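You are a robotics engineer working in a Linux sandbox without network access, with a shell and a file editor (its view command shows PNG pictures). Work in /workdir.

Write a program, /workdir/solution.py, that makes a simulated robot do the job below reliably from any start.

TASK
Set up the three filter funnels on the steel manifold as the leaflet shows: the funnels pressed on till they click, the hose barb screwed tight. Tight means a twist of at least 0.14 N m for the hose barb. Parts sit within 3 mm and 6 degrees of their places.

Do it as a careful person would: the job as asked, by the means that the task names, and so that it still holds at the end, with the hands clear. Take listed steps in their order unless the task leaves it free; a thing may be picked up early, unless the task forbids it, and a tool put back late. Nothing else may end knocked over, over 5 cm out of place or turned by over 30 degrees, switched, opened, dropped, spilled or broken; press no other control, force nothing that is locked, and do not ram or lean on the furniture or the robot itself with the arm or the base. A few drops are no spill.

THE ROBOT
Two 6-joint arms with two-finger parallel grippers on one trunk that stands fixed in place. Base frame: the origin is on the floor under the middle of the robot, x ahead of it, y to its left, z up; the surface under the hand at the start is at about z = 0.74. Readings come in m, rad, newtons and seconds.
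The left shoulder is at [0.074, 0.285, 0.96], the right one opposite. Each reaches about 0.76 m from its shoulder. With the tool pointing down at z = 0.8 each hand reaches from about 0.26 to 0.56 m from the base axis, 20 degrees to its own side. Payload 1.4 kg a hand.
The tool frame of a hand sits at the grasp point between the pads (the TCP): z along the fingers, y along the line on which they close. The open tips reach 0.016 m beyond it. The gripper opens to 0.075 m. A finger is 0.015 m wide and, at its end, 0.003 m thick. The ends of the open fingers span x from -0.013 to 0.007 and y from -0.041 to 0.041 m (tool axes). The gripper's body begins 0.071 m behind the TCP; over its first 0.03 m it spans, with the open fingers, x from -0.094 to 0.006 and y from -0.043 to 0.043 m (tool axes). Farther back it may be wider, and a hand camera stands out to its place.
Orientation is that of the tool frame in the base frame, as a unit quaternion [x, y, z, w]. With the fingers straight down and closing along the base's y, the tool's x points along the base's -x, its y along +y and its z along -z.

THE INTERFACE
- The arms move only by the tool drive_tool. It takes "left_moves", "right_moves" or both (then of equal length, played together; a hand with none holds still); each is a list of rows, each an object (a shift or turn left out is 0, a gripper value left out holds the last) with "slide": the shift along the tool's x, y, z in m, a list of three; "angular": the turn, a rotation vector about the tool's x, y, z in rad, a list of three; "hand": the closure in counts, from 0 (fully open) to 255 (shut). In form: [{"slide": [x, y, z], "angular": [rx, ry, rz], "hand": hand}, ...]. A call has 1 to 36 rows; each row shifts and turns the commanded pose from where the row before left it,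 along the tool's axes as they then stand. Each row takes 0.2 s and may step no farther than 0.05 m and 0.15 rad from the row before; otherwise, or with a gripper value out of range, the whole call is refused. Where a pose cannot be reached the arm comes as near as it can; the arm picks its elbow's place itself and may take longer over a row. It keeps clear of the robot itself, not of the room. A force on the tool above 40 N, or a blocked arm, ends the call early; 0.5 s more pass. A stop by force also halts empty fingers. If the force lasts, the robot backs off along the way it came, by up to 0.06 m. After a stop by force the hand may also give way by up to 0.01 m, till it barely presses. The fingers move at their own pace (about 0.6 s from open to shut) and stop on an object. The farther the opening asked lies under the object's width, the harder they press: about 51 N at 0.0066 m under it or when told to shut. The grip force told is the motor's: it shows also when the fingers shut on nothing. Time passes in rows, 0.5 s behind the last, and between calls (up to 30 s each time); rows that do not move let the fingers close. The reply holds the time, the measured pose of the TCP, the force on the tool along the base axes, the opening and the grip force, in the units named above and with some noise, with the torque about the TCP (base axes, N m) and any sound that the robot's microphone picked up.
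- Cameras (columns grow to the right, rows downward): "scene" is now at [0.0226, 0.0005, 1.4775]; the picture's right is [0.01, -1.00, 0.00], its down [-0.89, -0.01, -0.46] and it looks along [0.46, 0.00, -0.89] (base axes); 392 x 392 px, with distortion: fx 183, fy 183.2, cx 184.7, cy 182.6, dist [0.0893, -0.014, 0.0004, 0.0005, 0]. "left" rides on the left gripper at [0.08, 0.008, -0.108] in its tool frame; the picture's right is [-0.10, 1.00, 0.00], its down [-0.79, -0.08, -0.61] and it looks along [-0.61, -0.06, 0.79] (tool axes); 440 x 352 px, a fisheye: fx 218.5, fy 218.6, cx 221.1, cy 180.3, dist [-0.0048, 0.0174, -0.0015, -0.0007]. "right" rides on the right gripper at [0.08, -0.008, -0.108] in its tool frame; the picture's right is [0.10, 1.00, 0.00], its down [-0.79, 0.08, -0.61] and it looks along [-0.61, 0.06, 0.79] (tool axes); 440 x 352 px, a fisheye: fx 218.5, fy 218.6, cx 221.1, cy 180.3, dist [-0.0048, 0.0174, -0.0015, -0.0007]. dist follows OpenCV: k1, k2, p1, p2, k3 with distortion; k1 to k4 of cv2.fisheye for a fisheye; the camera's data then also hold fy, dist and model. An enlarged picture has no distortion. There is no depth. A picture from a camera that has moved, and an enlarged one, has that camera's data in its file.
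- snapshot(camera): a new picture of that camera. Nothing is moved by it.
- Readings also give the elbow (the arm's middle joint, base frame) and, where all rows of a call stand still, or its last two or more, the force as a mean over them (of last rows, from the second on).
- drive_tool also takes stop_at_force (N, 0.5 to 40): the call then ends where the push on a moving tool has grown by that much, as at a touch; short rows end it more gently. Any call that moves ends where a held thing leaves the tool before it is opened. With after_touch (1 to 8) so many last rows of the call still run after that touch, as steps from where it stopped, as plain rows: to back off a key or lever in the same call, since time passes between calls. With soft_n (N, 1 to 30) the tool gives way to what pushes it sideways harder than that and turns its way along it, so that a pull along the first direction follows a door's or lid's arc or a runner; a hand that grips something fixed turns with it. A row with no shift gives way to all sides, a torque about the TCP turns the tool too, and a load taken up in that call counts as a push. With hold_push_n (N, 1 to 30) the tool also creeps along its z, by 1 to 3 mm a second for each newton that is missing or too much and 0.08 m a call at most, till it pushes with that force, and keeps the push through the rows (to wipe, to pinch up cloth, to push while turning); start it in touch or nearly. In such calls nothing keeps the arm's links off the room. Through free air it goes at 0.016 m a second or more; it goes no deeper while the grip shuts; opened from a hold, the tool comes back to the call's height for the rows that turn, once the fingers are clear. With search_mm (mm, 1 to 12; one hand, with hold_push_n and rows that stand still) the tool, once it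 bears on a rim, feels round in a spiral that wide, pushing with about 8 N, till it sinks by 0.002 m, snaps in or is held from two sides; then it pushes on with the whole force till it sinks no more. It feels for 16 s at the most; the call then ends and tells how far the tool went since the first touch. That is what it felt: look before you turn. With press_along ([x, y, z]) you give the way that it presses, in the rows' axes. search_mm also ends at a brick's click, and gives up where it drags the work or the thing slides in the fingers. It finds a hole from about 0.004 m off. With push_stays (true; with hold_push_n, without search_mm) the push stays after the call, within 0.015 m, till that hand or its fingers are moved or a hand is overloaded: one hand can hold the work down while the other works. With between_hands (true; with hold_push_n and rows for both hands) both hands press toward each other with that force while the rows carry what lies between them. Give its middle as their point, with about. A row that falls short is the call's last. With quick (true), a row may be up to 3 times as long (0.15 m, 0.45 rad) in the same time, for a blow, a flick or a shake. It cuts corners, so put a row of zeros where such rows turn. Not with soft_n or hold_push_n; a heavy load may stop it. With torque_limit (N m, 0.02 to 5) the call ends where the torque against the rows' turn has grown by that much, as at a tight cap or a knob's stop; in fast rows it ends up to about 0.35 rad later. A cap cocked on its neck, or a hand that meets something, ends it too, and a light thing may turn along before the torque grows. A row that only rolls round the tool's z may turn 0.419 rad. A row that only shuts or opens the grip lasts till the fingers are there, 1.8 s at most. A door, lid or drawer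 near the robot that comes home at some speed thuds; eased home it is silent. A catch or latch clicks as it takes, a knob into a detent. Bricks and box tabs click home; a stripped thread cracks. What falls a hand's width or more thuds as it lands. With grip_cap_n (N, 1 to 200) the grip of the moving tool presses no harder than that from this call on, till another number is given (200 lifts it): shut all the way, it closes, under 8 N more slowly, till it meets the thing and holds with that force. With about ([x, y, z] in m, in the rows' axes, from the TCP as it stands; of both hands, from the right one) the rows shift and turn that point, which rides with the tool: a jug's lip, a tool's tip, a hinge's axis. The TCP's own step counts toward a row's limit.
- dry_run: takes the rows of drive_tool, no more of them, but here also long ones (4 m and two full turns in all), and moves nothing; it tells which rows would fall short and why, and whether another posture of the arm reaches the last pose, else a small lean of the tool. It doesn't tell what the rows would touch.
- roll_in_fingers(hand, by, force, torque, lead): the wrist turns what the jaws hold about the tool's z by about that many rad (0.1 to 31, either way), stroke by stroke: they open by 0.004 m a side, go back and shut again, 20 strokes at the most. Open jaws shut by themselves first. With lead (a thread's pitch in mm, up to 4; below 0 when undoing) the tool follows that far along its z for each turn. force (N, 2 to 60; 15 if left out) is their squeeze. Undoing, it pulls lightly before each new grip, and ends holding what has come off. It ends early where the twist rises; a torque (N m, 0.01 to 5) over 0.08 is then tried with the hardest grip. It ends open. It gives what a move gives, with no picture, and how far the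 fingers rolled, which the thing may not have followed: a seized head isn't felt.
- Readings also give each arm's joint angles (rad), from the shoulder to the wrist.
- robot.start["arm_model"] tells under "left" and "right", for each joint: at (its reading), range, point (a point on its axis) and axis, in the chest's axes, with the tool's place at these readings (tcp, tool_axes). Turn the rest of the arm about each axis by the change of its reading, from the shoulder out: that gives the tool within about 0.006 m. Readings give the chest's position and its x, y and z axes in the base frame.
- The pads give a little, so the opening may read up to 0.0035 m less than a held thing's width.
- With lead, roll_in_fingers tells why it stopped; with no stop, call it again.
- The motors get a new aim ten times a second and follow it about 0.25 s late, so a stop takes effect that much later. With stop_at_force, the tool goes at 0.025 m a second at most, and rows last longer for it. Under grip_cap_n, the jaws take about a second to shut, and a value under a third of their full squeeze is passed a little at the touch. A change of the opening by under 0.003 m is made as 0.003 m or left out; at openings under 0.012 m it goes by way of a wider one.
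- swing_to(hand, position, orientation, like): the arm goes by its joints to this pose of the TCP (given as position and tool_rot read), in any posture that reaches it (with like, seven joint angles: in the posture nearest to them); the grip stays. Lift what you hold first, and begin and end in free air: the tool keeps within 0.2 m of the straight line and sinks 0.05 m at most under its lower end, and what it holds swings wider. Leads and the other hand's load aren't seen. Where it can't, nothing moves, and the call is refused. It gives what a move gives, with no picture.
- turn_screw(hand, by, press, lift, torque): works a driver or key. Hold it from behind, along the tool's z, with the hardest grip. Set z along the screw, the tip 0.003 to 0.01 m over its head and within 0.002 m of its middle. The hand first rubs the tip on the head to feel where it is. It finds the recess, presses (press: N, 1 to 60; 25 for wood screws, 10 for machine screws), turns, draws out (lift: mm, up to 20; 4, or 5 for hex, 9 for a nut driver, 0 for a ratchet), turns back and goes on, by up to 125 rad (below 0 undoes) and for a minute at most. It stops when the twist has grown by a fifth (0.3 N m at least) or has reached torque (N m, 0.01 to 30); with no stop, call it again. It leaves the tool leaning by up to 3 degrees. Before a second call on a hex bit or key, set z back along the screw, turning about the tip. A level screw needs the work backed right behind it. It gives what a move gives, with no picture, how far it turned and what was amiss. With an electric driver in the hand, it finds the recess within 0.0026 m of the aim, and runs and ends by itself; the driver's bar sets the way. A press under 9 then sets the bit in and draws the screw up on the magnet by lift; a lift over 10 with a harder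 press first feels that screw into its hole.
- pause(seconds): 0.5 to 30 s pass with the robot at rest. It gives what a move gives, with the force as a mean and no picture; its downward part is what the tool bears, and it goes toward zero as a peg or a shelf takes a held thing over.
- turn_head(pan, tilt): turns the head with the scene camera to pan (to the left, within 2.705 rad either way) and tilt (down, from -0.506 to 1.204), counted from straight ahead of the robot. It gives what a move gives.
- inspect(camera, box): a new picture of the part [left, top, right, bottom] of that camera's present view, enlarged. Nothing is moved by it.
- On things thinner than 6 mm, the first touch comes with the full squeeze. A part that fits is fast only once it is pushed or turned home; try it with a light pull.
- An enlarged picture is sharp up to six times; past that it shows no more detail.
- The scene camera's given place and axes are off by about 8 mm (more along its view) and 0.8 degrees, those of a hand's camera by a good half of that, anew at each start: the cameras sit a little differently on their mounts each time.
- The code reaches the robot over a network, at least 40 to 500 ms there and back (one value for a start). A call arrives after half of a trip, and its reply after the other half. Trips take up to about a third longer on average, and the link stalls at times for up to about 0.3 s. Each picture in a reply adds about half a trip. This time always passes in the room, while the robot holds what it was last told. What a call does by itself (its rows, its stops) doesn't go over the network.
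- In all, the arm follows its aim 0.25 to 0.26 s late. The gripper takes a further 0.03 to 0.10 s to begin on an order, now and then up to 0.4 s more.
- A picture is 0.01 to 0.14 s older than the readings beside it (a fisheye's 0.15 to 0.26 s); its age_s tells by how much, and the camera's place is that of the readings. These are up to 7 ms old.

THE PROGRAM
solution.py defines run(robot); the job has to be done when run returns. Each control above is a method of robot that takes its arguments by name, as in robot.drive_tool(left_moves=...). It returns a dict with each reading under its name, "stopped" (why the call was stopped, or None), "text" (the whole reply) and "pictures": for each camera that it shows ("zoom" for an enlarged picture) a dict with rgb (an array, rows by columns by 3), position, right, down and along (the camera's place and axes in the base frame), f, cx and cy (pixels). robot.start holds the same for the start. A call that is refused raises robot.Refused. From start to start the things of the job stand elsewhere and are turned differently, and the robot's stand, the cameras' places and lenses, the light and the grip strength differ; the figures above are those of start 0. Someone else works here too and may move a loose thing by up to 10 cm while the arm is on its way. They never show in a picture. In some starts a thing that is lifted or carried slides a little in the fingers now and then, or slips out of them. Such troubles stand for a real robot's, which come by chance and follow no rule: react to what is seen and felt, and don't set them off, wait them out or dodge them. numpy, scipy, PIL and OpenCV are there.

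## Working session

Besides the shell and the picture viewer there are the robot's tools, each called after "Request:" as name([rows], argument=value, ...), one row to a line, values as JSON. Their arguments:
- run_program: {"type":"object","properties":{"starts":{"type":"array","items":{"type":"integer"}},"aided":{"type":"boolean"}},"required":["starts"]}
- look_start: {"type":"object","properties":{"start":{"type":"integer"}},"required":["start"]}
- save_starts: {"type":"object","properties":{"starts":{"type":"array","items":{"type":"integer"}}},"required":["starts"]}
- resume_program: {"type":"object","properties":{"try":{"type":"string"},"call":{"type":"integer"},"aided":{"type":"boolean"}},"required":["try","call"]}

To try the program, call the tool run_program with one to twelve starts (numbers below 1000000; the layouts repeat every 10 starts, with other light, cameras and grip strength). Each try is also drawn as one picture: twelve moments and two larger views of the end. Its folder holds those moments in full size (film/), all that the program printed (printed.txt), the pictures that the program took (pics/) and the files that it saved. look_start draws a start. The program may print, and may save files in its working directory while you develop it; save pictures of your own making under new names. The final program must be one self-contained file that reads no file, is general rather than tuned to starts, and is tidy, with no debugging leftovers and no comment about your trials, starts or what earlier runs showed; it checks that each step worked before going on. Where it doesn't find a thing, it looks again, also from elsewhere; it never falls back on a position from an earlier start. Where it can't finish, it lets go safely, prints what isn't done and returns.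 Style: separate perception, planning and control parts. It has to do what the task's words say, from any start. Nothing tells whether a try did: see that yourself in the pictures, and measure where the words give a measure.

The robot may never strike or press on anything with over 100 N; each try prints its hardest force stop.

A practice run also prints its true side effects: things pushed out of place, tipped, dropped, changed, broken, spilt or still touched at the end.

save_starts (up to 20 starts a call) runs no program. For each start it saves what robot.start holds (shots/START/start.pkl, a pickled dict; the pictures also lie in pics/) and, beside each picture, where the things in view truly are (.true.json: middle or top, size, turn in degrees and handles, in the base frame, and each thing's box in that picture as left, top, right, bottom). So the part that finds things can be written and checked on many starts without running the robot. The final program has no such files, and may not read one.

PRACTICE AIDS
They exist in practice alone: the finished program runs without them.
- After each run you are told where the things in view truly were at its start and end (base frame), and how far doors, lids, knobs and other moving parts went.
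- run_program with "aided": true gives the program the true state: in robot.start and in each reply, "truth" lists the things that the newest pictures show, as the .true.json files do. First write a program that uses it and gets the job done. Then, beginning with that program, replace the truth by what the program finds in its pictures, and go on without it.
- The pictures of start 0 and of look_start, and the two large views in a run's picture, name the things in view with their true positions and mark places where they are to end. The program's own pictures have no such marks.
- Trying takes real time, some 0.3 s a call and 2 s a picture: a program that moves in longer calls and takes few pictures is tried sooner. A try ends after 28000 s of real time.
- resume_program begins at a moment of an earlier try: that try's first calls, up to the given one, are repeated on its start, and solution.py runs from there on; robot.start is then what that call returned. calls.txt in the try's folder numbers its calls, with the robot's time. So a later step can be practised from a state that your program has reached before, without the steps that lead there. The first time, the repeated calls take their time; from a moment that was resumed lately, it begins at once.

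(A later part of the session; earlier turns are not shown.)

```bash
cd /workdir && cat src/e_world.py src/e_zeyes.py
```

```text
def surface_samples(kind, eye):
    """Points spread over the side of a part that eye sees, and the colour of each."""
    view = axis_frame(kind.shape.middle, kind.shape.middle - eye)
    steps = np.linspace(-1, 1, 12) * kind.shape.reach
    rays = carry(view, [(x, y, 0) for x in steps for y in steps]) - eye
    depths = np.array([pierce(cylinder, eye, eye + 2 * rays, -1 * MM) for cylinder in kind.shape.cylinders])
    colours = np.array([Picture.COLOURS.index(colour) if colour else -1 for colour in kind.paint])[depths.argmin(0)]
    hit = (depths.min(0) < 1) & (colours >= 0)
    return eye + 2 * rays[hit] * depths.min(0)[hit, None], colours[hit]


def resting(shape, tilt, yaw, spot):
    """The pose of a shape that lies with its middle over a spot on the floor."""
    T = spin(2, yaw) @ spin(1, tilt)
    return shifted(T, spot - level(carry(T, shape.middle)) - carry(T, shape.skin)[:, 2].min() * UP)


class Overhead(Picture):
    """The part of a picture round a spot, redrawn as if the camera looked straight down."""

    def __init__(self, picture, camera, spot, radius, pixel):
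        self.camera, self.spot, self.pixel = frame(camera[:3, 3], np.diag([1, -1, -1])), spot, pixel
        half = int(radius / pixel)
        steps = np.arange(-half, half + 1) * pixel
        plane = carry(inv(camera), spot + steps[:, None] * EX - steps[:, None, None] * EY)
        rgb = cv2.remap(picture.rgb, picture.project(plane).astype(np.float32), None, cv2.INTER_LINEAR,
                        borderMode=cv2.BORDER_REPLICATE)
        x, y, height = carry(inv(self.camera), spot) / pixel
        super().__init__(dict(rgb=rgb, f=height, cx=half - x, cy=half - y, position=camera[:3, 3],
                              right=EX, down=-EY, along=-UP))
        valid = picture.shows(picture.project(plane[::2, ::2])) & (plane[::2, ::2, 2] > 0)
        self.edges, self.tints = self.edge_maps(2) * valid, self.colour_maps()[:, ::2, ::2] * valid

    def likeness(self, shape, pose, reach, kind=None):
        """How well a shape fits here, for each shift of its pose by up to `reach` cells."""
        u, normals = Sighting(self, self.camera, shape, pose, spacing=6).project()
        score = slide_template(self.edges, direction_bins(normals), u / 2, reach) / max(len(u), 1)
        if kind:
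            points, colours = surface_samples(kind, carry(inv(pose), self.camera[:3, 3]))
            u = self.project(carry(inv(self.camera) @ pose, points))
            score = (score + 0.1) * (slide_template(self.tints, colours, u / 2, reach) / max(len(u), 1)) ** 2
        return score

    def search(self, shape, poses, radius, count, kind=None):
        """The best few fits, apart from each other, of these poses shifted by up to `radius`."""
        reach = int(radius / self.pixel / 2)
        scores = np.array([self.likeness(shape, pose, reach, kind) for pose in poses])
        best, found = scores.max(0), []
        for _ in range(count):
            row, column = np.unravel_index(best.argmax(), best.shape)
            pose = poses[scores[:, row, column].argmax()]
            scale = 2 * (self.camera[2, 3] - carry(pose, shape.middle)[2]) / self.f[0]
            found.append((best[row, column], shifted(pose, scale * np.array([column - reach, reach - row, 0]))))
            cv2.circle(best, (int(column), int(row)), int(0.7 * shape.reach / self.pixel), 0, -1)
        return found


def told_pose(reply, side):
    return frame(reply[side + "_position"], Rotation.from_quat(reply[side + "_tool_rot"]).as_matrix())


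class World:
    """All that is known of the room and the robot, kept up to date from pictures."""

    LEAST_EDGE_POINTS = 14

    def __init__(self, start):
        self.belief = belief = Belief()
        self.lenses = {name: Picture(data) for name, data in start["pictures"].items()}
        self.cameras = {"scene": Body(belief, self.lenses["scene"].told, doubt((6, 6, 10), 0.7))}
        self.tools, self.mounts = {}, {}
        for side in SIDES:
            arm, told = Arm(start["arm_model"][side], np.array(start["chest position"])), told_pose(start, side)
            self.tools[side] = Tool(belief, arm, told, start[side + "_width"])
            self.mounts[side] = inv(told) @ self.lenses[side].told
            self.cameras[side] = Body(belief, self.mounts[side], doubt((3.5, 3.5, 7), 0.4), self.tools[side])
        self.board, self.manifold = Thing(belief, board_shape()), Thing(belief, manifold_shape())
        self.parts = [Thing(belief, kind.shape, kind) for kind in STEPS for _ in kind.places]

    def things(self):
        return [thing for thing in [self.manifold, self.board] + self.parts if thing.state != "lost"]

    def lost(self):
        return [thing for thing in [self.manifold, self.board] + self.parts if thing.state == "lost"]

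    def loose(self):
        return [part for part in self.parts if part.state == "loose"]

    def assembly(self):
        """The manifold and the parts that are seated on it."""
        return [self.manifold] + [part for part in self.parts if part.state == "seated"]

    def stack(self, place):
        """The parts that are seated at a place on the manifold, from the bottom up."""
        return [part for part in self.parts if part.state == "seated" and abs(part.local[1, 3] - place) < 0.02]

    def seat(self, kind, place):
        """The pose of a part that sits on what is under it at a place."""
        pose = self.manifold.pose @ frame([0, place, kind.seat])
        for below in [part for part in self.stack(place) if part.kind.seat < kind.seat][-1:]:
            pose[:2, 3] = carry(below.pose, below.kind.height * UP)[:2]
        return pose

    def floor(self, point):
        """The spot on the board or on the table under a point."""
        on_board = self.board.state != "lost" and (abs(carry(inv(self.board.pose), point)) < self.board.shape.high)[:2].all()
        return level(point) + (TABLE_HEIGHT + BOARD_THICKNESS * on_board) * UP

    def leaflet_distance(self, points):
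        """How far points are from the room that the leaflet takes up behind the board."""
        return LEAFLET - (points - self.board.pose[:3, 3]) @ self.board.pose[:3, 0]

    def screens(self, name, body):
        """The shapes, with their poses, that may stand between a camera and a body."""
        solids = [(thing.shape, thing.pose) for thing in self.things() if thing not in (body, self.board)]
        solids += [solid for side, tool in self.tools.items() if tool is not body for solid in tool.solids(side != name)]
        eye = self.cameras[name].pose[:3, 3]
        middles = np.array([carry(pose, shape.middle) for shape, pose in solids + [(body.shape, body.pose)]]) - eye
        reaches = np.array([shape.reach for shape, _ in solids] + [body.shape.reach]) / norm(middles, axis=1)
        spans = np.where(reaches < 1, np.arcsin(np.minimum(reaches, 1)), np.pi)
        apart = np.arccos(np.clip(unit(middles) @ unit(middles[-1]), -1, 1))
        return [solid for solid, near in zip(solids, apart < spans + spans[-1]) if near]

    def sight(self, name, picture, body):
        return Sighting(picture, self.cameras[name].pose, body.shape, body.pose, self.screens(name, body))

    def tint(self, name, picture, part, pose):
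        """How well the colours in a picture agree with a part at this pose."""
        camera = self.cameras[name].pose
        points, colours = surface_samples(part.kind, carry(inv(pose), camera[:3, 3]))
        u = picture.project(carry(inv(camera) @ pose, points))
        seen = picture.shows(u) & unscreened(camera[:3, 3], carry(pose, points), self.screens(name, part))
        columns, rows = np.round(u[seen]).astype(int).T
        return picture.colour_maps()[colours[seen], rows, columns].mean() if seen.any() else 1.0

    def fit(self, name, picture, bodies):
        """Fits together those of the bodies that a picture should show; None if there are none."""
        sightings = {body: self.sight(name, picture, body) for body in bodies}
        sightings = {body: s for body, s in sightings.items() if len(s.points) >= self.LEAST_EDGE_POINTS}
        if not sightings:
            return None
        camera = self.cameras[name].screws()
        B = np.vstack([adjoint(inv(body.pose)) @ (body.screws() - camera) for body in sightings])
        misfit = [doubt(0.15, 0.15 * MM / body.shape.reach / DEG) for body in sightings]
        fit = EdgeFit(list(sightings.values()), B @ self.belief.cov @ B.T + np.diag(np.concatenate(misfit) ** 2))
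        fit.B, fit.share = B, np.mean([s.share for s in sightings.values()])
        return fit

    def accept(self, fit):
        self.belief.update(fit.B, fit.spread, fit.z, fit.information)

    def review(self, name, picture, thing):
        """Marks a thing as lost if a picture should show it clearly and doesn't."""
        if norm(thing.middle - self.cameras[name].pose[:3, 3]) < 0.33:
            fit = self.fit(name, picture, [thing])
            if fit and fit.share > 0.6 and fit.quality < 0.38:
                thing.state = "lost"

    def haunts(self):
        """Spots round which to look for lost parts: where they were last, and all over the table."""
        return ([self.floor(part.middle) for part in self.lost() if part.seen],
                list(carry(self.board.pose, [(x, y, 0) for y in (0, -0.22, 0.22, -0.44, 0.44) for x in (0.1, -0.11)])))

    def sits(self, part, place):
        """Whether a part is where it belongs."""
        return part.near(self.seat(part.kind, place), 3 * MM, 5 * DEG)

    def find_fixtures(self, name, picture):
        """Looks for the board, and for the manifold on it, in a wide picture."""
        for thing, radius, pixel, ends in ((self.board, 0.3, 3 * MM, (0,)), (self.manifold, 0.15, 2 * MM, (0, 180))):
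            if thing.state == "lost":
                guess = frame([0.47, 0, TABLE_HEIGHT + BOARD_THICKNESS]) if thing is self.board else self.board.pose
                view = Overhead(picture, self.cameras[name].pose, guess[:3, 3], radius + thing.shape.reach, pixel)
                poses = [guess @ spin(2, (yaw + end) * DEG) for yaw in range(-44, 45, 2) for end in ends]
                score, pose = view.search(thing.shape, poses, radius, 1)[0]
                thing.put(pose, doubt((6, 6, 0.1), (0.03, 0.03, 1.5)))
                fit = self.fit(name, picture, [thing])
                if score < 0.3 or not fit or fit.quality < 0.45:
                    return False
                self.accept(fit)
                thing.state = "fixed"
        return True

    def rest_poses(self, kind, tilt, spot, turns):
        yaws = np.linspace(0, 2 * np.pi, turns if np.sin(tilt) > 0.01 else 1, endpoint=False)
        return [resting(kind.shape, tilt, yaw, self.floor(spot)) for yaw in yaws]

    def find_parts(self, name, tiles, radius):
        """Looks for the lost parts in tiles: pictures, each with the spot round which to look."""
        views = [(picture, Overhead(picture, self.cameras[name].pose, self.floor(spot), radius + 0.05, MM))
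                 for picture, spot in tiles]
        for kind in sorted(STEPS, key=lambda kind: -kind.radius):
            lost, guesses = [part for part in self.lost() if part.kind is kind], []
            for picture, view in views if lost else []:
                poses = [pose for tilt in kind.rests for pose in self.rest_poses(kind, tilt, view.spot, 12)]
                guesses += [(score, carry(pose, kind.shape.middle), picture, view)
                            for score, pose in view.search(kind.shape, poses, radius, 4, kind) if score > 0.1]
            for _, spot, picture, view in sorted(guesses, key=lambda guess: -guess[0])[:16]:
                if lost and self.gap(spot[None]) > 0.4 * kind.radius:
                    if self.confirm(name, picture, lost[-1], self.guesses(view, kind, spot), overlap=5 * MM):
                        lost.pop()

    def gap(self, points):
        """How near some points come to the things on the table."""
        return min(thing.shape.distance(carry(inv(thing.pose), points)).min()
                   for thing in self.things() if thing is not self.board)

    def guesses(self, view, kind, spot):
        """The ways in which a part may lie at a spot, each with a bonus for being likely."""
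        found = []
        for rank, tilt in enumerate(kind.rests):
            poses = self.rest_poses(kind, tilt, spot, 24)
            found += [(*view.search(kind.shape, poses[k:k + 12], 0.016, 1, kind)[0], rank) for k in range(0, len(poses), 12)]
        best = max(score for score, _, _ in found)
        return [(0.1 * score - 0.07 * rank, pose) for score, pose, rank in found if score > 0.5 * best]

    def confirm(self, name, picture, part, guesses, least=0.6, overlap=np.inf):
        """Tries some poses of a loose part and takes the best. If that isn't convincing, the part is lost."""
        part.state, before, sigma, fits = "lost", part.pose, doubt((4, 4, 3), 5), []
        for bonus, pose in guesses:
            part.put(pose, sigma)
            fit = self.fit(name, picture, [part])
            if fit:
                fits.append((fit.quality + bonus - 0.005 * fit.surprise, fit, pose))
        if fits:
            _, fit, guess = max(fits, key=lambda fit: fit[0])
            part.put(guess, sigma)
            pose = guess @ twist(fit.z)
            if (fit.share > 0.65 and fit.quality > least and self.tint(name, picture, part, pose) > 0.55
                    and self.gap(carry(pose, part.shape.skin)) > -overlap):
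                self.accept(fit)
                part.state, part.seen = "loose", True
                return True
        part.put(before, sigma)
        return False


class Eyes:
    """Takes pictures and hands them to the world."""

    MANIFOLD_SLIP, PART_SLIP = doubt((3, 3, 0), (0, 0, 1.2)), doubt(5, 8)

    def __init__(self, robot, world):
        self.robot, self.world = robot, world

    def shoot(self, name, points=None, margin=0.012):
        """An enlarged picture of some points, or a wide one if there are none in view."""
        world, picture = self.world, None
        if points is not None:
            lens, ahead = world.lenses[name], carry(inv(world.cameras[name].pose), points)
            u = lens.project(ahead)
            half = max(np.ptp(u, axis=0).max() / 2 + margin * lens.f[0] / norm(ahead, axis=1).mean(), lens.size[0] / 12)
            box = np.clip((u.min(0) + u.max(0)) / 2 + [[-half], [half]], 0, lens.size).round().astype(int)
            if (box[1] - box[0]).min() > 0.6 * half:
                picture = Picture(self.robot.inspect(camera=name, box=box.ravel().tolist())["pictures"]["zoom"])
        picture = picture or Picture(self.robot.snapshot(camera=name)["pictures"][name])
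        if name in SIDES:
            tool = world.tools[name]
            tool.follow(tool.arm.joints(picture.told @ inv(world.mounts[name])))
        return picture

    def track(self, name, picture, bodies, slip=None):
        """Corrects the world by where a picture shows some bodies. Tells whether it does show them.

        The first of them may have shifted by about `slip`, if that explains the picture better.
        """
        world = self.world
        fit, known = world.fit(name, picture, bodies), world.belief.cov.copy()
        if fit and fit.quality < 0.85 and slip is not None:
            bodies[0].loosen(slip)
            wider = world.fit(name, picture, bodies)
            if wider.quality > fit.quality + 0.04:
                fit = wider
            else:
                world.belief.cov = known
        if not fit or fit.quality < 0.55:
            return False
        if bodies[0] in world.parts and world.tint(name, picture, bodies[0], bodies[0].pose @ twist(fit.z[:6])) < 0.4:
            return False
        world.accept(fit)
        return True

    def glance(self, side):
        """Finds where a hand is from all that its camera sees, and notes what is gone. Tells whether all fits."""
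        world, picture = self.world, self.shoot(side)
        for part in world.loose():
            part.loosen(doubt((0.7, 0.7, 0.1), 0.7))
        self.track(side, picture, world.assembly() + [world.board] + world.loose())
        for part in world.loose():
            world.review(side, picture, part)
        if not self.track(side, picture, world.assembly(), self.MANIFOLD_SLIP):
            world.review(side, picture, world.manifold)
        return self.track(side, picture, world.assembly() + [world.board] + world.loose())

    def examine(self, side, part):
        """Takes a close look at a loose part, which is lost if it isn't there."""
        world, pose, spot = self.world, part.pose, part.middle
        picture = self.shoot(side, carry(pose, part.shape.skin), 0.018)
        if world.confirm(side, picture, part, [(0, pose)], 0.75) and part.near(pose, 3 * MM, 5 * DEG):
            return True
        others = [(0, other) for tilt in part.kind.rests for other in world.rest_poses(part.kind, tilt, spot, 16)]
        return world.confirm(side, picture, part, [(0.03, pose)] + others)

    def watch(self, side, part, place=None):
        """Looks at a part, if so asked together with its seat. Tells whether the part was seen."""
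        world = self.world
        seats = [] if place is None else [shifted(world.seat(part.kind, place), -0.015 * UP)]
        picture = self.shoot(side, np.vstack([carry(pose, part.shape.skin) for pose in [part.pose] + seats]))
        if seats:
            self.track(side, picture, world.assembly(), self.MANIFOLD_SLIP)
        if part.state != "seated":
            part.loosen(doubt(1.5, 2))
        return self.track(side, picture, [part], self.PART_SLIP)

    def survey(self):
        """Looks over the table with the head camera for what is lost."""
        world = self.world
        if not world.find_fixtures("scene", self.shoot("scene")):
            return
        for spots in world.haunts():
            tiles = [(self.shoot("scene", [spot], 0.15), spot) for spot in spots if world.lost()]
            for picture, _ in tiles:
                self.track("scene", picture, [world.manifold, world.board])
            world.find_parts("scene", tiles, 0.125)
```

```bash
cd /workdir && cat src/f_plan.py src/g_ctrl.py
```

```text
# ----------------------------------------------------------------------------
# Planning
# ----------------------------------------------------------------------------
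class Planner:
    """Chooses grips, resting places and paths from what the world knows."""

    TURNS = spin(2, np.arange(0, 360, 7.5) * DEG)
    GAPES = ((18 * MM, 0.0), (7 * MM, 1.0))   # how much wider than a part the fingers open, and its cost
    RESTAGING_COST = 3
    STROKE_OPENING = 42 * MM

    def __init__(self, world):
        self.world, self.snags = world, {side: [] for side in SIDES}

    def freedom(self, side, q, width, part=None, carried=None, margin=MM):
        """For each posture, the least clearance of the hand as a multiple of what it needs.

        `part` is no obstacle; with `carried`, its pose in the tool frame, it moves along.
        """
        world, tool = self.world, self.world.tools[side]
        solids = [(shape, end * width / 2 * EY) for end, shape in FINGERS.items()] + [(PALM, np.zeros(3))]
        skin = np.vstack([shape.skin + at for shape, at in solids]
                         + ([] if carried is None else [carry(carried, part.shape.skin)]))

        def need(points):
            return margin + 0.045 * np.hypot(points[..., 0], points[..., 2] - 10 * MM)

        T = tool.poses(q)
        points, needs = skin @ T[:, :3, :3].transpose(0, 2, 1) + T[:, None, :3, 3], need(skin)
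        gaps = np.minimum(points[..., 2] - TABLE_HEIGHT, world.leaflet_distance(points))
        wrists, free = tool.arm.knuckles(q)[:, 2:], np.full(len(q), 9.0)
        for thing in world.things():
            if thing is part:
                continue
            back, hull = inv(thing.pose), carry(thing.pose, thing.shape.skin)
            give = 2 * MM if thing.state == "loose" else 0
            near = points[..., 2] < hull[:, 2].max() + 0.03
            near[near] = ((points[near] > hull.min(0) - 0.03) & (points[near] < hull.max(0) + 0.03)).all(-1)
            gaps[near] = np.minimum(gaps[near], thing.shape.distance(carry(back, points[near])) + give)
            wrist_gaps = thing.shape.distance(carry(back, wrists.reshape(-1, 3))).reshape(-1, 2).min(1)
            free = np.minimum(free, (wrist_gaps - 0.05) / (margin + 0.01))
            close = near.any(1)
            if close.any() and thing is not world.board:
                inside = (hull - T[close, None, :3, 3]) @ T[close, :3, :3]
                pokes = np.full(inside.shape[:2], 1.0)
                for shape, at in solids:
                    near = ((inside > shape.low + at - 0.02) & (inside < shape.high + at + 0.02)).all(-1)
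                    pokes[near] = np.minimum(pokes[near], shape.distance(inside[near] - at) + give)
                free[close] = np.minimum(free[close], (pokes / need(inside)).min(1))
        return np.minimum(free, (gaps / needs).min(1))

    def strain(self, side, q):
        """The cost of postures: high near the arm's limits and where a step has failed, endless beyond the limits."""
        arm = self.world.tools[side].arm
        room = np.array(arm.room(q))
        room[room > 0] = np.minimum(room[room > 0], 8 * arm.clearance(q[room > 0]))
        cost = 2 * ramp(-room, -0.3, 0) ** 2 + 0.3 * q[..., 4] ** 2 + 0.1 * q[..., 5] ** 2 + ramp(-q[..., 2], -1, 0) ** 2
        for snag in self.snags[side]:
            cost += ramp(-norm(q - snag, axis=-1), -0.9, -0.2)
        return np.where((room > 0.04) & (abs(q[..., 4]) < 1.15), cost, np.inf)

    def holds(self, side, part, pose, locals_, width, push=0.0):
        """For each pose in the tool frame: cost, tool pose and opening of the best way to hold a part at a pose."""
        tool = self.world.tools[side]
        T = pose @ self.TURNS @ np.linalg.inv(locals_)[:, None]
        costs, extra, openings = np.full((3, *T.shape[:2]), np.inf)
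        clear = (T[..., 2, :3] @ hand_corners(width).T).min(-1) + T[..., 2, 3] > TABLE_HEIGHT
        q = np.zeros((*clear.shape, 6))
        q[clear] = tool.joints(T[clear])
        raised, pressing = tool.joints(shifted(T[clear], 0.035 * UP)), q[clear] + tool.lean(q[clear], push, pose[:3, 3])
        costs[clear] = self.strain(side, np.array([q[clear], raised, pressing])).mean(0)
        for gape, price in self.GAPES:
            todo, opening = costs + price < (costs + extra).min(1, keepdims=True), min(width + gape, FULL_OPENING)
            if todo.any():
                free = self.freedom(side, q[todo], opening, part)
                cost = np.where(free > 1, price + 2 * ramp(-free, -3.5, -1) ** 2, np.inf)
                openings[todo] = np.where(cost < extra[todo], opening, openings[todo])
                extra[todo] = np.minimum(cost, extra[todo])
        best = np.arange(len(T)), (costs + extra).argmin(1)
        return (costs + extra)[best], T[best], openings[best]

    def options(self, part, pose, push=0.0):
        """The cost of each grip on a part at a pose, with a row for each hand."""
        grips_ = np.array(part.kind.grips)
        widths = np.array([grip.width for grip in grips_])
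        costs = np.zeros((len(SIDES), len(grips_)))
        for (row, side), width in itertools.product(enumerate(SIDES), set(widths)):
            some = widths == width
            costs[row, some] = self.holds(side, part, pose, [grip.local for grip in grips_[some]], width, push)[0]
        return costs + [grip.cost / 2 for grip in grips_]

    def hemmed_in(self, points):
        """Which points a hand can hardly get at once the funnels stand."""
        x, y, _ = (points - self.world.manifold.pose[:3, 3]).T
        return (x > -0.06) & (abs(y) < 0.16)

    def stages(self, part):
        """Ways to leave a part on a free spot of the board: (cost, its pose when let go, its pose at rest)."""
        world, kind, board = self.world, part.kind, self.world.board
        edge = board.shape.high - part.shape.reach - 0.01
        grid = np.array([(x, y, 0) for x in np.arange(-edge[0], edge[0], 0.02) for y in np.arange(-edge[1], edge[1], 0.02)])
        spots = carry(board.pose, grid)
        others = [carry(thing.pose, thing.shape.skin) for thing in world.things() if thing not in (part, board)]
        others = np.vstack(others + [carry(board.pose, board.shape.skin[board.shape.skin[:, 2] > MM])])
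        room = norm(spots[:, None, :2] - others[:, :2], axis=-1).min(1) - part.shape.reach
        costs = ramp(-room, -0.05, 0) ** 2 + abs(spots[:, 1]) + 0.3 * ramp(abs(grid[:, 0]), 0.07, 0.13)
        costs[(room < 0.008) | self.hemmed_in(spots)] = np.inf
        for _ in range(12):
            spot, cost = spots[costs.argmin()], costs.min()
            costs[norm(spots - spot, axis=1) < 0.06] = np.inf
            for tilt in kind.stands:
                yield from ((cost, pose, pose) for pose in world.rest_poses(kind, tilt, spot, 8))
            for pose, rest in zip(*[world.rest_poses(kind, tilt * DEG, spot, 8) for tilt in kind.topple or ()]):
                yield from ((cost + 3 + 100 * drop, shifted(pose, drop * UP), rest) for drop in (0.002, 0.018, 0.034))

    def next_task(self):
        """The next kind of part and its place: in the leaflet's order, and from the far end of the manifold."""
        world = self.world
        for kind in STEPS:
            places = [place for place in kind.places if kind not in [part.kind for part in world.stack(place)]]
            if places:
                middle = np.mean([part.middle for part in world.parts if part.kind is kind and part.state != "seated"], 0)
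                return kind, max(places, key=lambda place: norm(world.seat(kind, place)[:3, 3] - middle))
        return None

    def fitting(self, part, seat):
        """The cost of each grip for fitting a part into its seat, with a row for each hand."""
        kind = part.kind
        costs = self.options(part, seat, push=kind.push)
        if kind is not BARB:
            return costs + [0.4 * ((grip.pitch / DEG - 15) / 40) ** 2 for grip in kind.grips]
        sweeps = np.array([[self.stroke(side, part, seat, grip.local)[1] * (grip.pitch > 0) for grip in kind.grips]
                           for side in SIDES]) * np.isfinite(costs)
        return np.where(sweeps > 0.5 * sweeps.max(), 6 * (1 - sweeps / max(sweeps.max(), DEG)), np.inf)

    def route(self, parts, seat, direct=True):
        """Picks the part to bring to a seat: (part, hand, grip, where to put it down first or None)."""
        goal = self.fitting(parts[0], seat)
        starts = {part: self.options(part, part.pose) for part in parts}
        plans = [(start + (goal if direct else np.inf), part, None) for part, start in starts.items()]
        for part, start in sorted(starts.items(), key=lambda item: item[1].min()):
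            if self.RESTAGING_COST + start.min() + goal.min() < min(plan[0].min() for plan in plans):
                plans += [(start + onward, part, stage) for onward, stage in self.detours(part, goal)]
        costs, part, stage = min(plans, key=lambda plan: plan[0].min())
        if costs.min() == np.inf:
            raise Stuck(f"no way was found to bring a {part.kind.name} to its place")
        row, column = np.unravel_index(costs.argmin(), costs.shape)
        return part, list(SIDES)[row], part.kind.grips[column], stage

    def detours(self, part, goal):
        """For each stage, what it costs with each grip to go there and on to the goal, with one more stage at most."""
        upright, stages, detours = part.pose[2, 2] > -0.2, [], []
        for cost, pose, rest in self.stages(part):
            if pose is rest or not upright:
                put = self.options(part, pose)
                take = put if pose is rest or put.min() == np.inf else self.options(part, rest)
                stages.append((self.RESTAGING_COST + cost + put, take, pose))
        for _ in range(2):
            detours += [(put + (take + goal).min(), pose) for put, take, pose in stages]
            goal = np.min([onward for onward, _ in detours], 0)
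        return detours

    def refuge(self, side, part, width):
        """The easiest stage for a part as it sits in the fingers."""
        return min(self.stages(part), key=lambda stage: stage[0] + self.holds(side, part, stage[1], [part.local], width)[0][0])[1]

    def viewpoint(self, point, sides=SIDES, bearing=None):
        """A hand and a pose from which its camera looks down at a point, if so asked from a bearing."""
        cameras = np.array([frame(point) @ self.TURNS[::2] @ spin(0, np.pi + lean * DEG) @ frame(-distance * UP)
                            for lean in (-15, 0, 15, 30, 45, 60) for distance in (0.22, 0.28, 0.34)]).reshape(-1, 4, 4)
        wanted = UP if bearing is None else unit(UP + 0.7 * heading(bearing))
        views = []
        for side in sides:
            poses = cameras @ inv(self.world.mounts[side])
            q = self.world.tools[side].joints(poses)
            costs = self.strain(side, q) + 8 * norm(cameras[:, :3, 3] - point - 0.22 * wanted, axis=1)
            costs[self.freedom(side, q, FULL_OPENING, margin=0.03) < 1] = np.inf
            views.append((costs.min(), side, poses[costs.argmin()]))
        cost, side, pose = min(views, key=lambda view: view[0])
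        return (side, pose) if cost < np.inf else None

    def hold(self, side, part, pose, local, width, push=0.0):
        """The tool pose and the opening for taking or leaving a part at a pose."""
        costs, poses, openings = self.holds(side, part, pose, [local], width, push)
        if costs[0] == np.inf:
            raise Stuck(f"the {side} hand has no room to hold the {part.kind.name} there")
        return poses[0], openings[0]

    def stroke(self, side, part, pose, local):
        """The longest free clockwise sweep of a hand round a part's axis: (first tool pose, angle)."""
        T = pose @ self.TURNS[::-1] @ inv(local)
        q = self.world.tools[side].joints(T)
        free = self.strain(side, q) < 2
        if free.any():
            free[free] = self.freedom(side, q[free], self.STROKE_OPENING, part) > 1.6
        free, q = np.tile(free, 2), np.tile(q, (2, 1))
        linked = free[1:] & free[:-1] & (abs(np.diff(q, axis=0)).max(1) < 0.5)
        steps = [np.append(linked[k:], False).argmin() for k in range(len(T))]
        return T[np.argmax(steps)], max(steps) * 2 * np.pi / len(T)

    def standoff(self, side, pose, width, part):
        """The tool pose from which open fingers reach a part best, or to which they leave it."""
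        tool = self.world.tools[side]
        up = unit(UP - pose[2, 1] * pose[:3, 1])
        best = (-np.inf, None)
        for back in (0, 0.4, 1, 3):
            way = np.array([shifted(pose, step * unit(up - back * pose[:3, 2])) for step in (0.015, 0.03, 0.045, 0.06)])
            q = tool.joints(way)
            merit = min(self.freedom(side, q, width, part).min(), 4) - 0.2 * back - min(self.strain(side, q[-1]), 9)
            best = max(best, (merit, way[-1]), key=lambda option: option[0])
        return best[1]

    def ways(self, tool, goal):
        """Chains of postures from a hand's present one to a goal: ever higher, and bent round in the middle."""
        ends = tool.poses(np.array([tool.q, goal]))
        far = norm(level((ends[1] - ends[0])[:3, 3])) > 0.04
        lowest = 0.22 if self.world.lost() else 0.13 if far else 0
        for height in [TABLE_HEIGHT + height for height in (0, 0.13, 0.17, 0.22, 0.27, 0.33) if height >= lowest]:
            lifted = np.array([shifted(T, max(height - T[2, 3], 0) * UP) for T in ends])
            first, last = tool.arm.within(tool.joints(lifted))
            yield [tool.q, first, last, goal]
            for bend in (0, -0.06, 0.06) if far else ():
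                middle = frame(lifted[:, :3, 3].mean(0) + bend * EX, tool.poses((first + last) / 2)[:3, :3])
                yield [tool.q, first, tool.arm.within(tool.joints(middle)), last, goal]

    def path(self, side, goal, width, part=None):
        """Postures that lead the hand, and the part in it, freely from where it is to a goal posture."""
        tool, best = self.world.tools[side], (-np.inf, None)
        carried = None if part is None else part.local
        enough = min(1, 0.95 * self.freedom(side, np.array([tool.q, goal]), width, part, carried, 0.014).min())
        for corners in self.ways(tool, goal):
            way = np.vstack([np.linspace(a, b, 2 + int(abs(b - a).max() / 0.04)) for a, b in zip(corners, corners[1:])])
            if tool.arm.clearance(way).min() > min(2 * MM, tool.arm.clearance(tool.q) - MM):
                free = self.freedom(side, way, width, part, carried, 0.014).min()
                if free >= enough:
                    return corners[1:]
                best = max(best, (free, corners[1:]), key=lambda way: way[0])
        if best[0] < min(0.15, enough - 0.1):
            raise Stuck(f"the {side} hand has no free path")
        return best[1]


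# ----------------------------------------------------------------------------
# Control
# ----------------------------------------------------------------------------
class Hand:
    """Drives one arm. Its joints are soft and stick, so they stay somewhat behind their aim."""

    ROWS, ROW_SHIFT, ROW_TURN = 36, 0.045, 0.14
    FRICTION = np.array([4, 5.5, 7, 6.5, 8, 8]) * 1e-3   # how far a moving joint trails its aim
    SHAKE = np.outer([2.8, -2.4, 2, -1.6, 1.3, -1, 0.7, -0.4, 0], FRICTION * (1, 1, 1, -1, 1, 1))

    def __init__(self, robot, world, side):
        self.robot, self.side, self.tool = robot, side, world.tools[side]
        self.arm, self.aim = self.tool.arm, self.tool.q
        self.part, self.grip, self.reply, self.heard, self.calibrated = None, None, robot.start, "", False
        sign = SIDES[side]
        self.aside = self.arm.joints(frame([0.16, 0.56 * sign, 0.97]) @ spin(2, 69 * DEG * sign) @ spin(1, np.pi))

    def drive(self, aims, rest=0, opening=None, **options):
        """Sends joint aims, one a row, and then rests for some rows."""
        aims = np.vstack([self.aim, *aims])
        poses = self.arm.pose(aims)
        steps = [untwist(inv(a) @ b) for a, b in zip(poses, poses[1:])] + [np.zeros(6)] * rest
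        rows = [{"slide": step[:3].tolist(), "angular": step[3:].tolist()} for step in steps]
        if opening is not None:
            rows[0]["hand"] = int(round(255 * (1 - min(opening / FULL_OPENING, 1))))
        for first in range(0, len(rows), self.ROWS):
            reply = self.reply = self.robot.drive_tool(**{self.side + "_moves": rows[first:first + self.ROWS]}, **options)
            self.tool.follow(self.arm.joints(told_pose(reply, self.side)))
            self.tool.width = reply[self.side + "_width"]
            self.heard += str(reply.get("heard", ""))
            for reason in [reply["stopped"]] + [line for line in reply["text"].splitlines() if "out of reach" in line]:
                if reason:
                    self.aim = self.tool.q
                    raise Stuck(f"the {self.side} arm stopped short: {reason}")
        self.aim = aims[-1]

    def glide(self, start, end, pace=1.0):
        """Aims from one posture to another that begin and end gently."""
        poses = self.arm.pose(np.linspace(start, end, 9))
        steps = np.array([untwist(inv(a) @ b) for a, b in zip(poses, poses[1:])])
        rows = 8 * max(norm(steps[:, :3], axis=1).max() / self.ROW_SHIFT, norm(steps[:, 3:], axis=1).max() / self.ROW_TURN)
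        shares = np.cumsum([0.5] + [1] * int(rows / pace + 0.2) + [0.4])
        return list(start + np.outer(shares / shares[-1], end - start))

    def move(self, corners, pace=1.0, rest=1, **options):
        """Aims at one posture after another in free air."""
        aims = [self.aim]
        for corner in corners:
            if abs(corner - aims[-1]).max() > 0.025 or corner is corners[-1]:
                aims += self.glide(aims[-1], self.arm.within(corner), pace)
        self.drive(aims[1:], rest, **options)

    def lean(self, q, force=0.0):
        """The aim at which the hand, in posture q, bears its part and presses it straight down."""
        if self.part is None:
            return q
        return q + self.tool.lean(q, force - self.part.kind.weight, (self.tool.poses(q) @ self.part.local)[:3, 3])

    def settle(self, pose, pace=0.25, **options):
        """Goes to a pose close by and shakes the joints free, so that they come to rest on their aim."""
        aim = self.lean(self.tool.joints(pose))
        self.drive(self.glide(self.aim, aim, pace) + list(aim + self.SHAKE), 1, **options)

    def hover(self, pose, **options):
        """Settles in free air. What the joints then still miss is learnt as an error of the aim."""
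        for _ in range(2):
            self.settle(pose, **options)
            self.aim = self.aim + 0.5 * np.clip(self.tool.q - self.tool.joints(pose), -2 * self.FRICTION, 2 * self.FRICTION)
            if norm((self.tool.pose - pose)[:3, 3]) < 2 * MM:
                break

    def press(self, force):
        """Presses the part straight down from where it is, giving way to all sides."""
        self.drive(self.glide(self.aim, self.lean(self.tool.q, force), 0.4), 2)

    def arc(self, axis, local, turns, force=0.0):
        """Aims that take the hand round an axis, which has the pose `local` in the tool frame, through some turns."""
        aims = [self.lean(q, force) for q in self.tool.joints(axis @ spin(2, turns) @ inv(local))]
        return self.glide(self.aim, aims[0]) + aims[1:]

    def shut(self, force):
        self.drive([], 2, 0, grip_cap_n=force)

    def open(self, width):
        self.drive([], 2, width)

    def spans(self, grip):
        """Whether the fingers are as far apart as in a grip; the pads give a little."""
        return abs(self.tool.width + MM - grip.width) < 3.5 * MM

    def torque(self):
        """The torque on the hand about the upright through the part that it holds."""
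        lever = (self.tool.pose - self.part.pose)[:3, 3]
        return (self.reply[self.side + "_moment"] + np.cross(lever, self.reply[self.side + "_ft_force"]))[2]

    def parked(self):
        return abs(self.aside - self.tool.q).max() < 0.1

    def clicked(self):
        return "snap" in self.heard or "click" in self.heard
```

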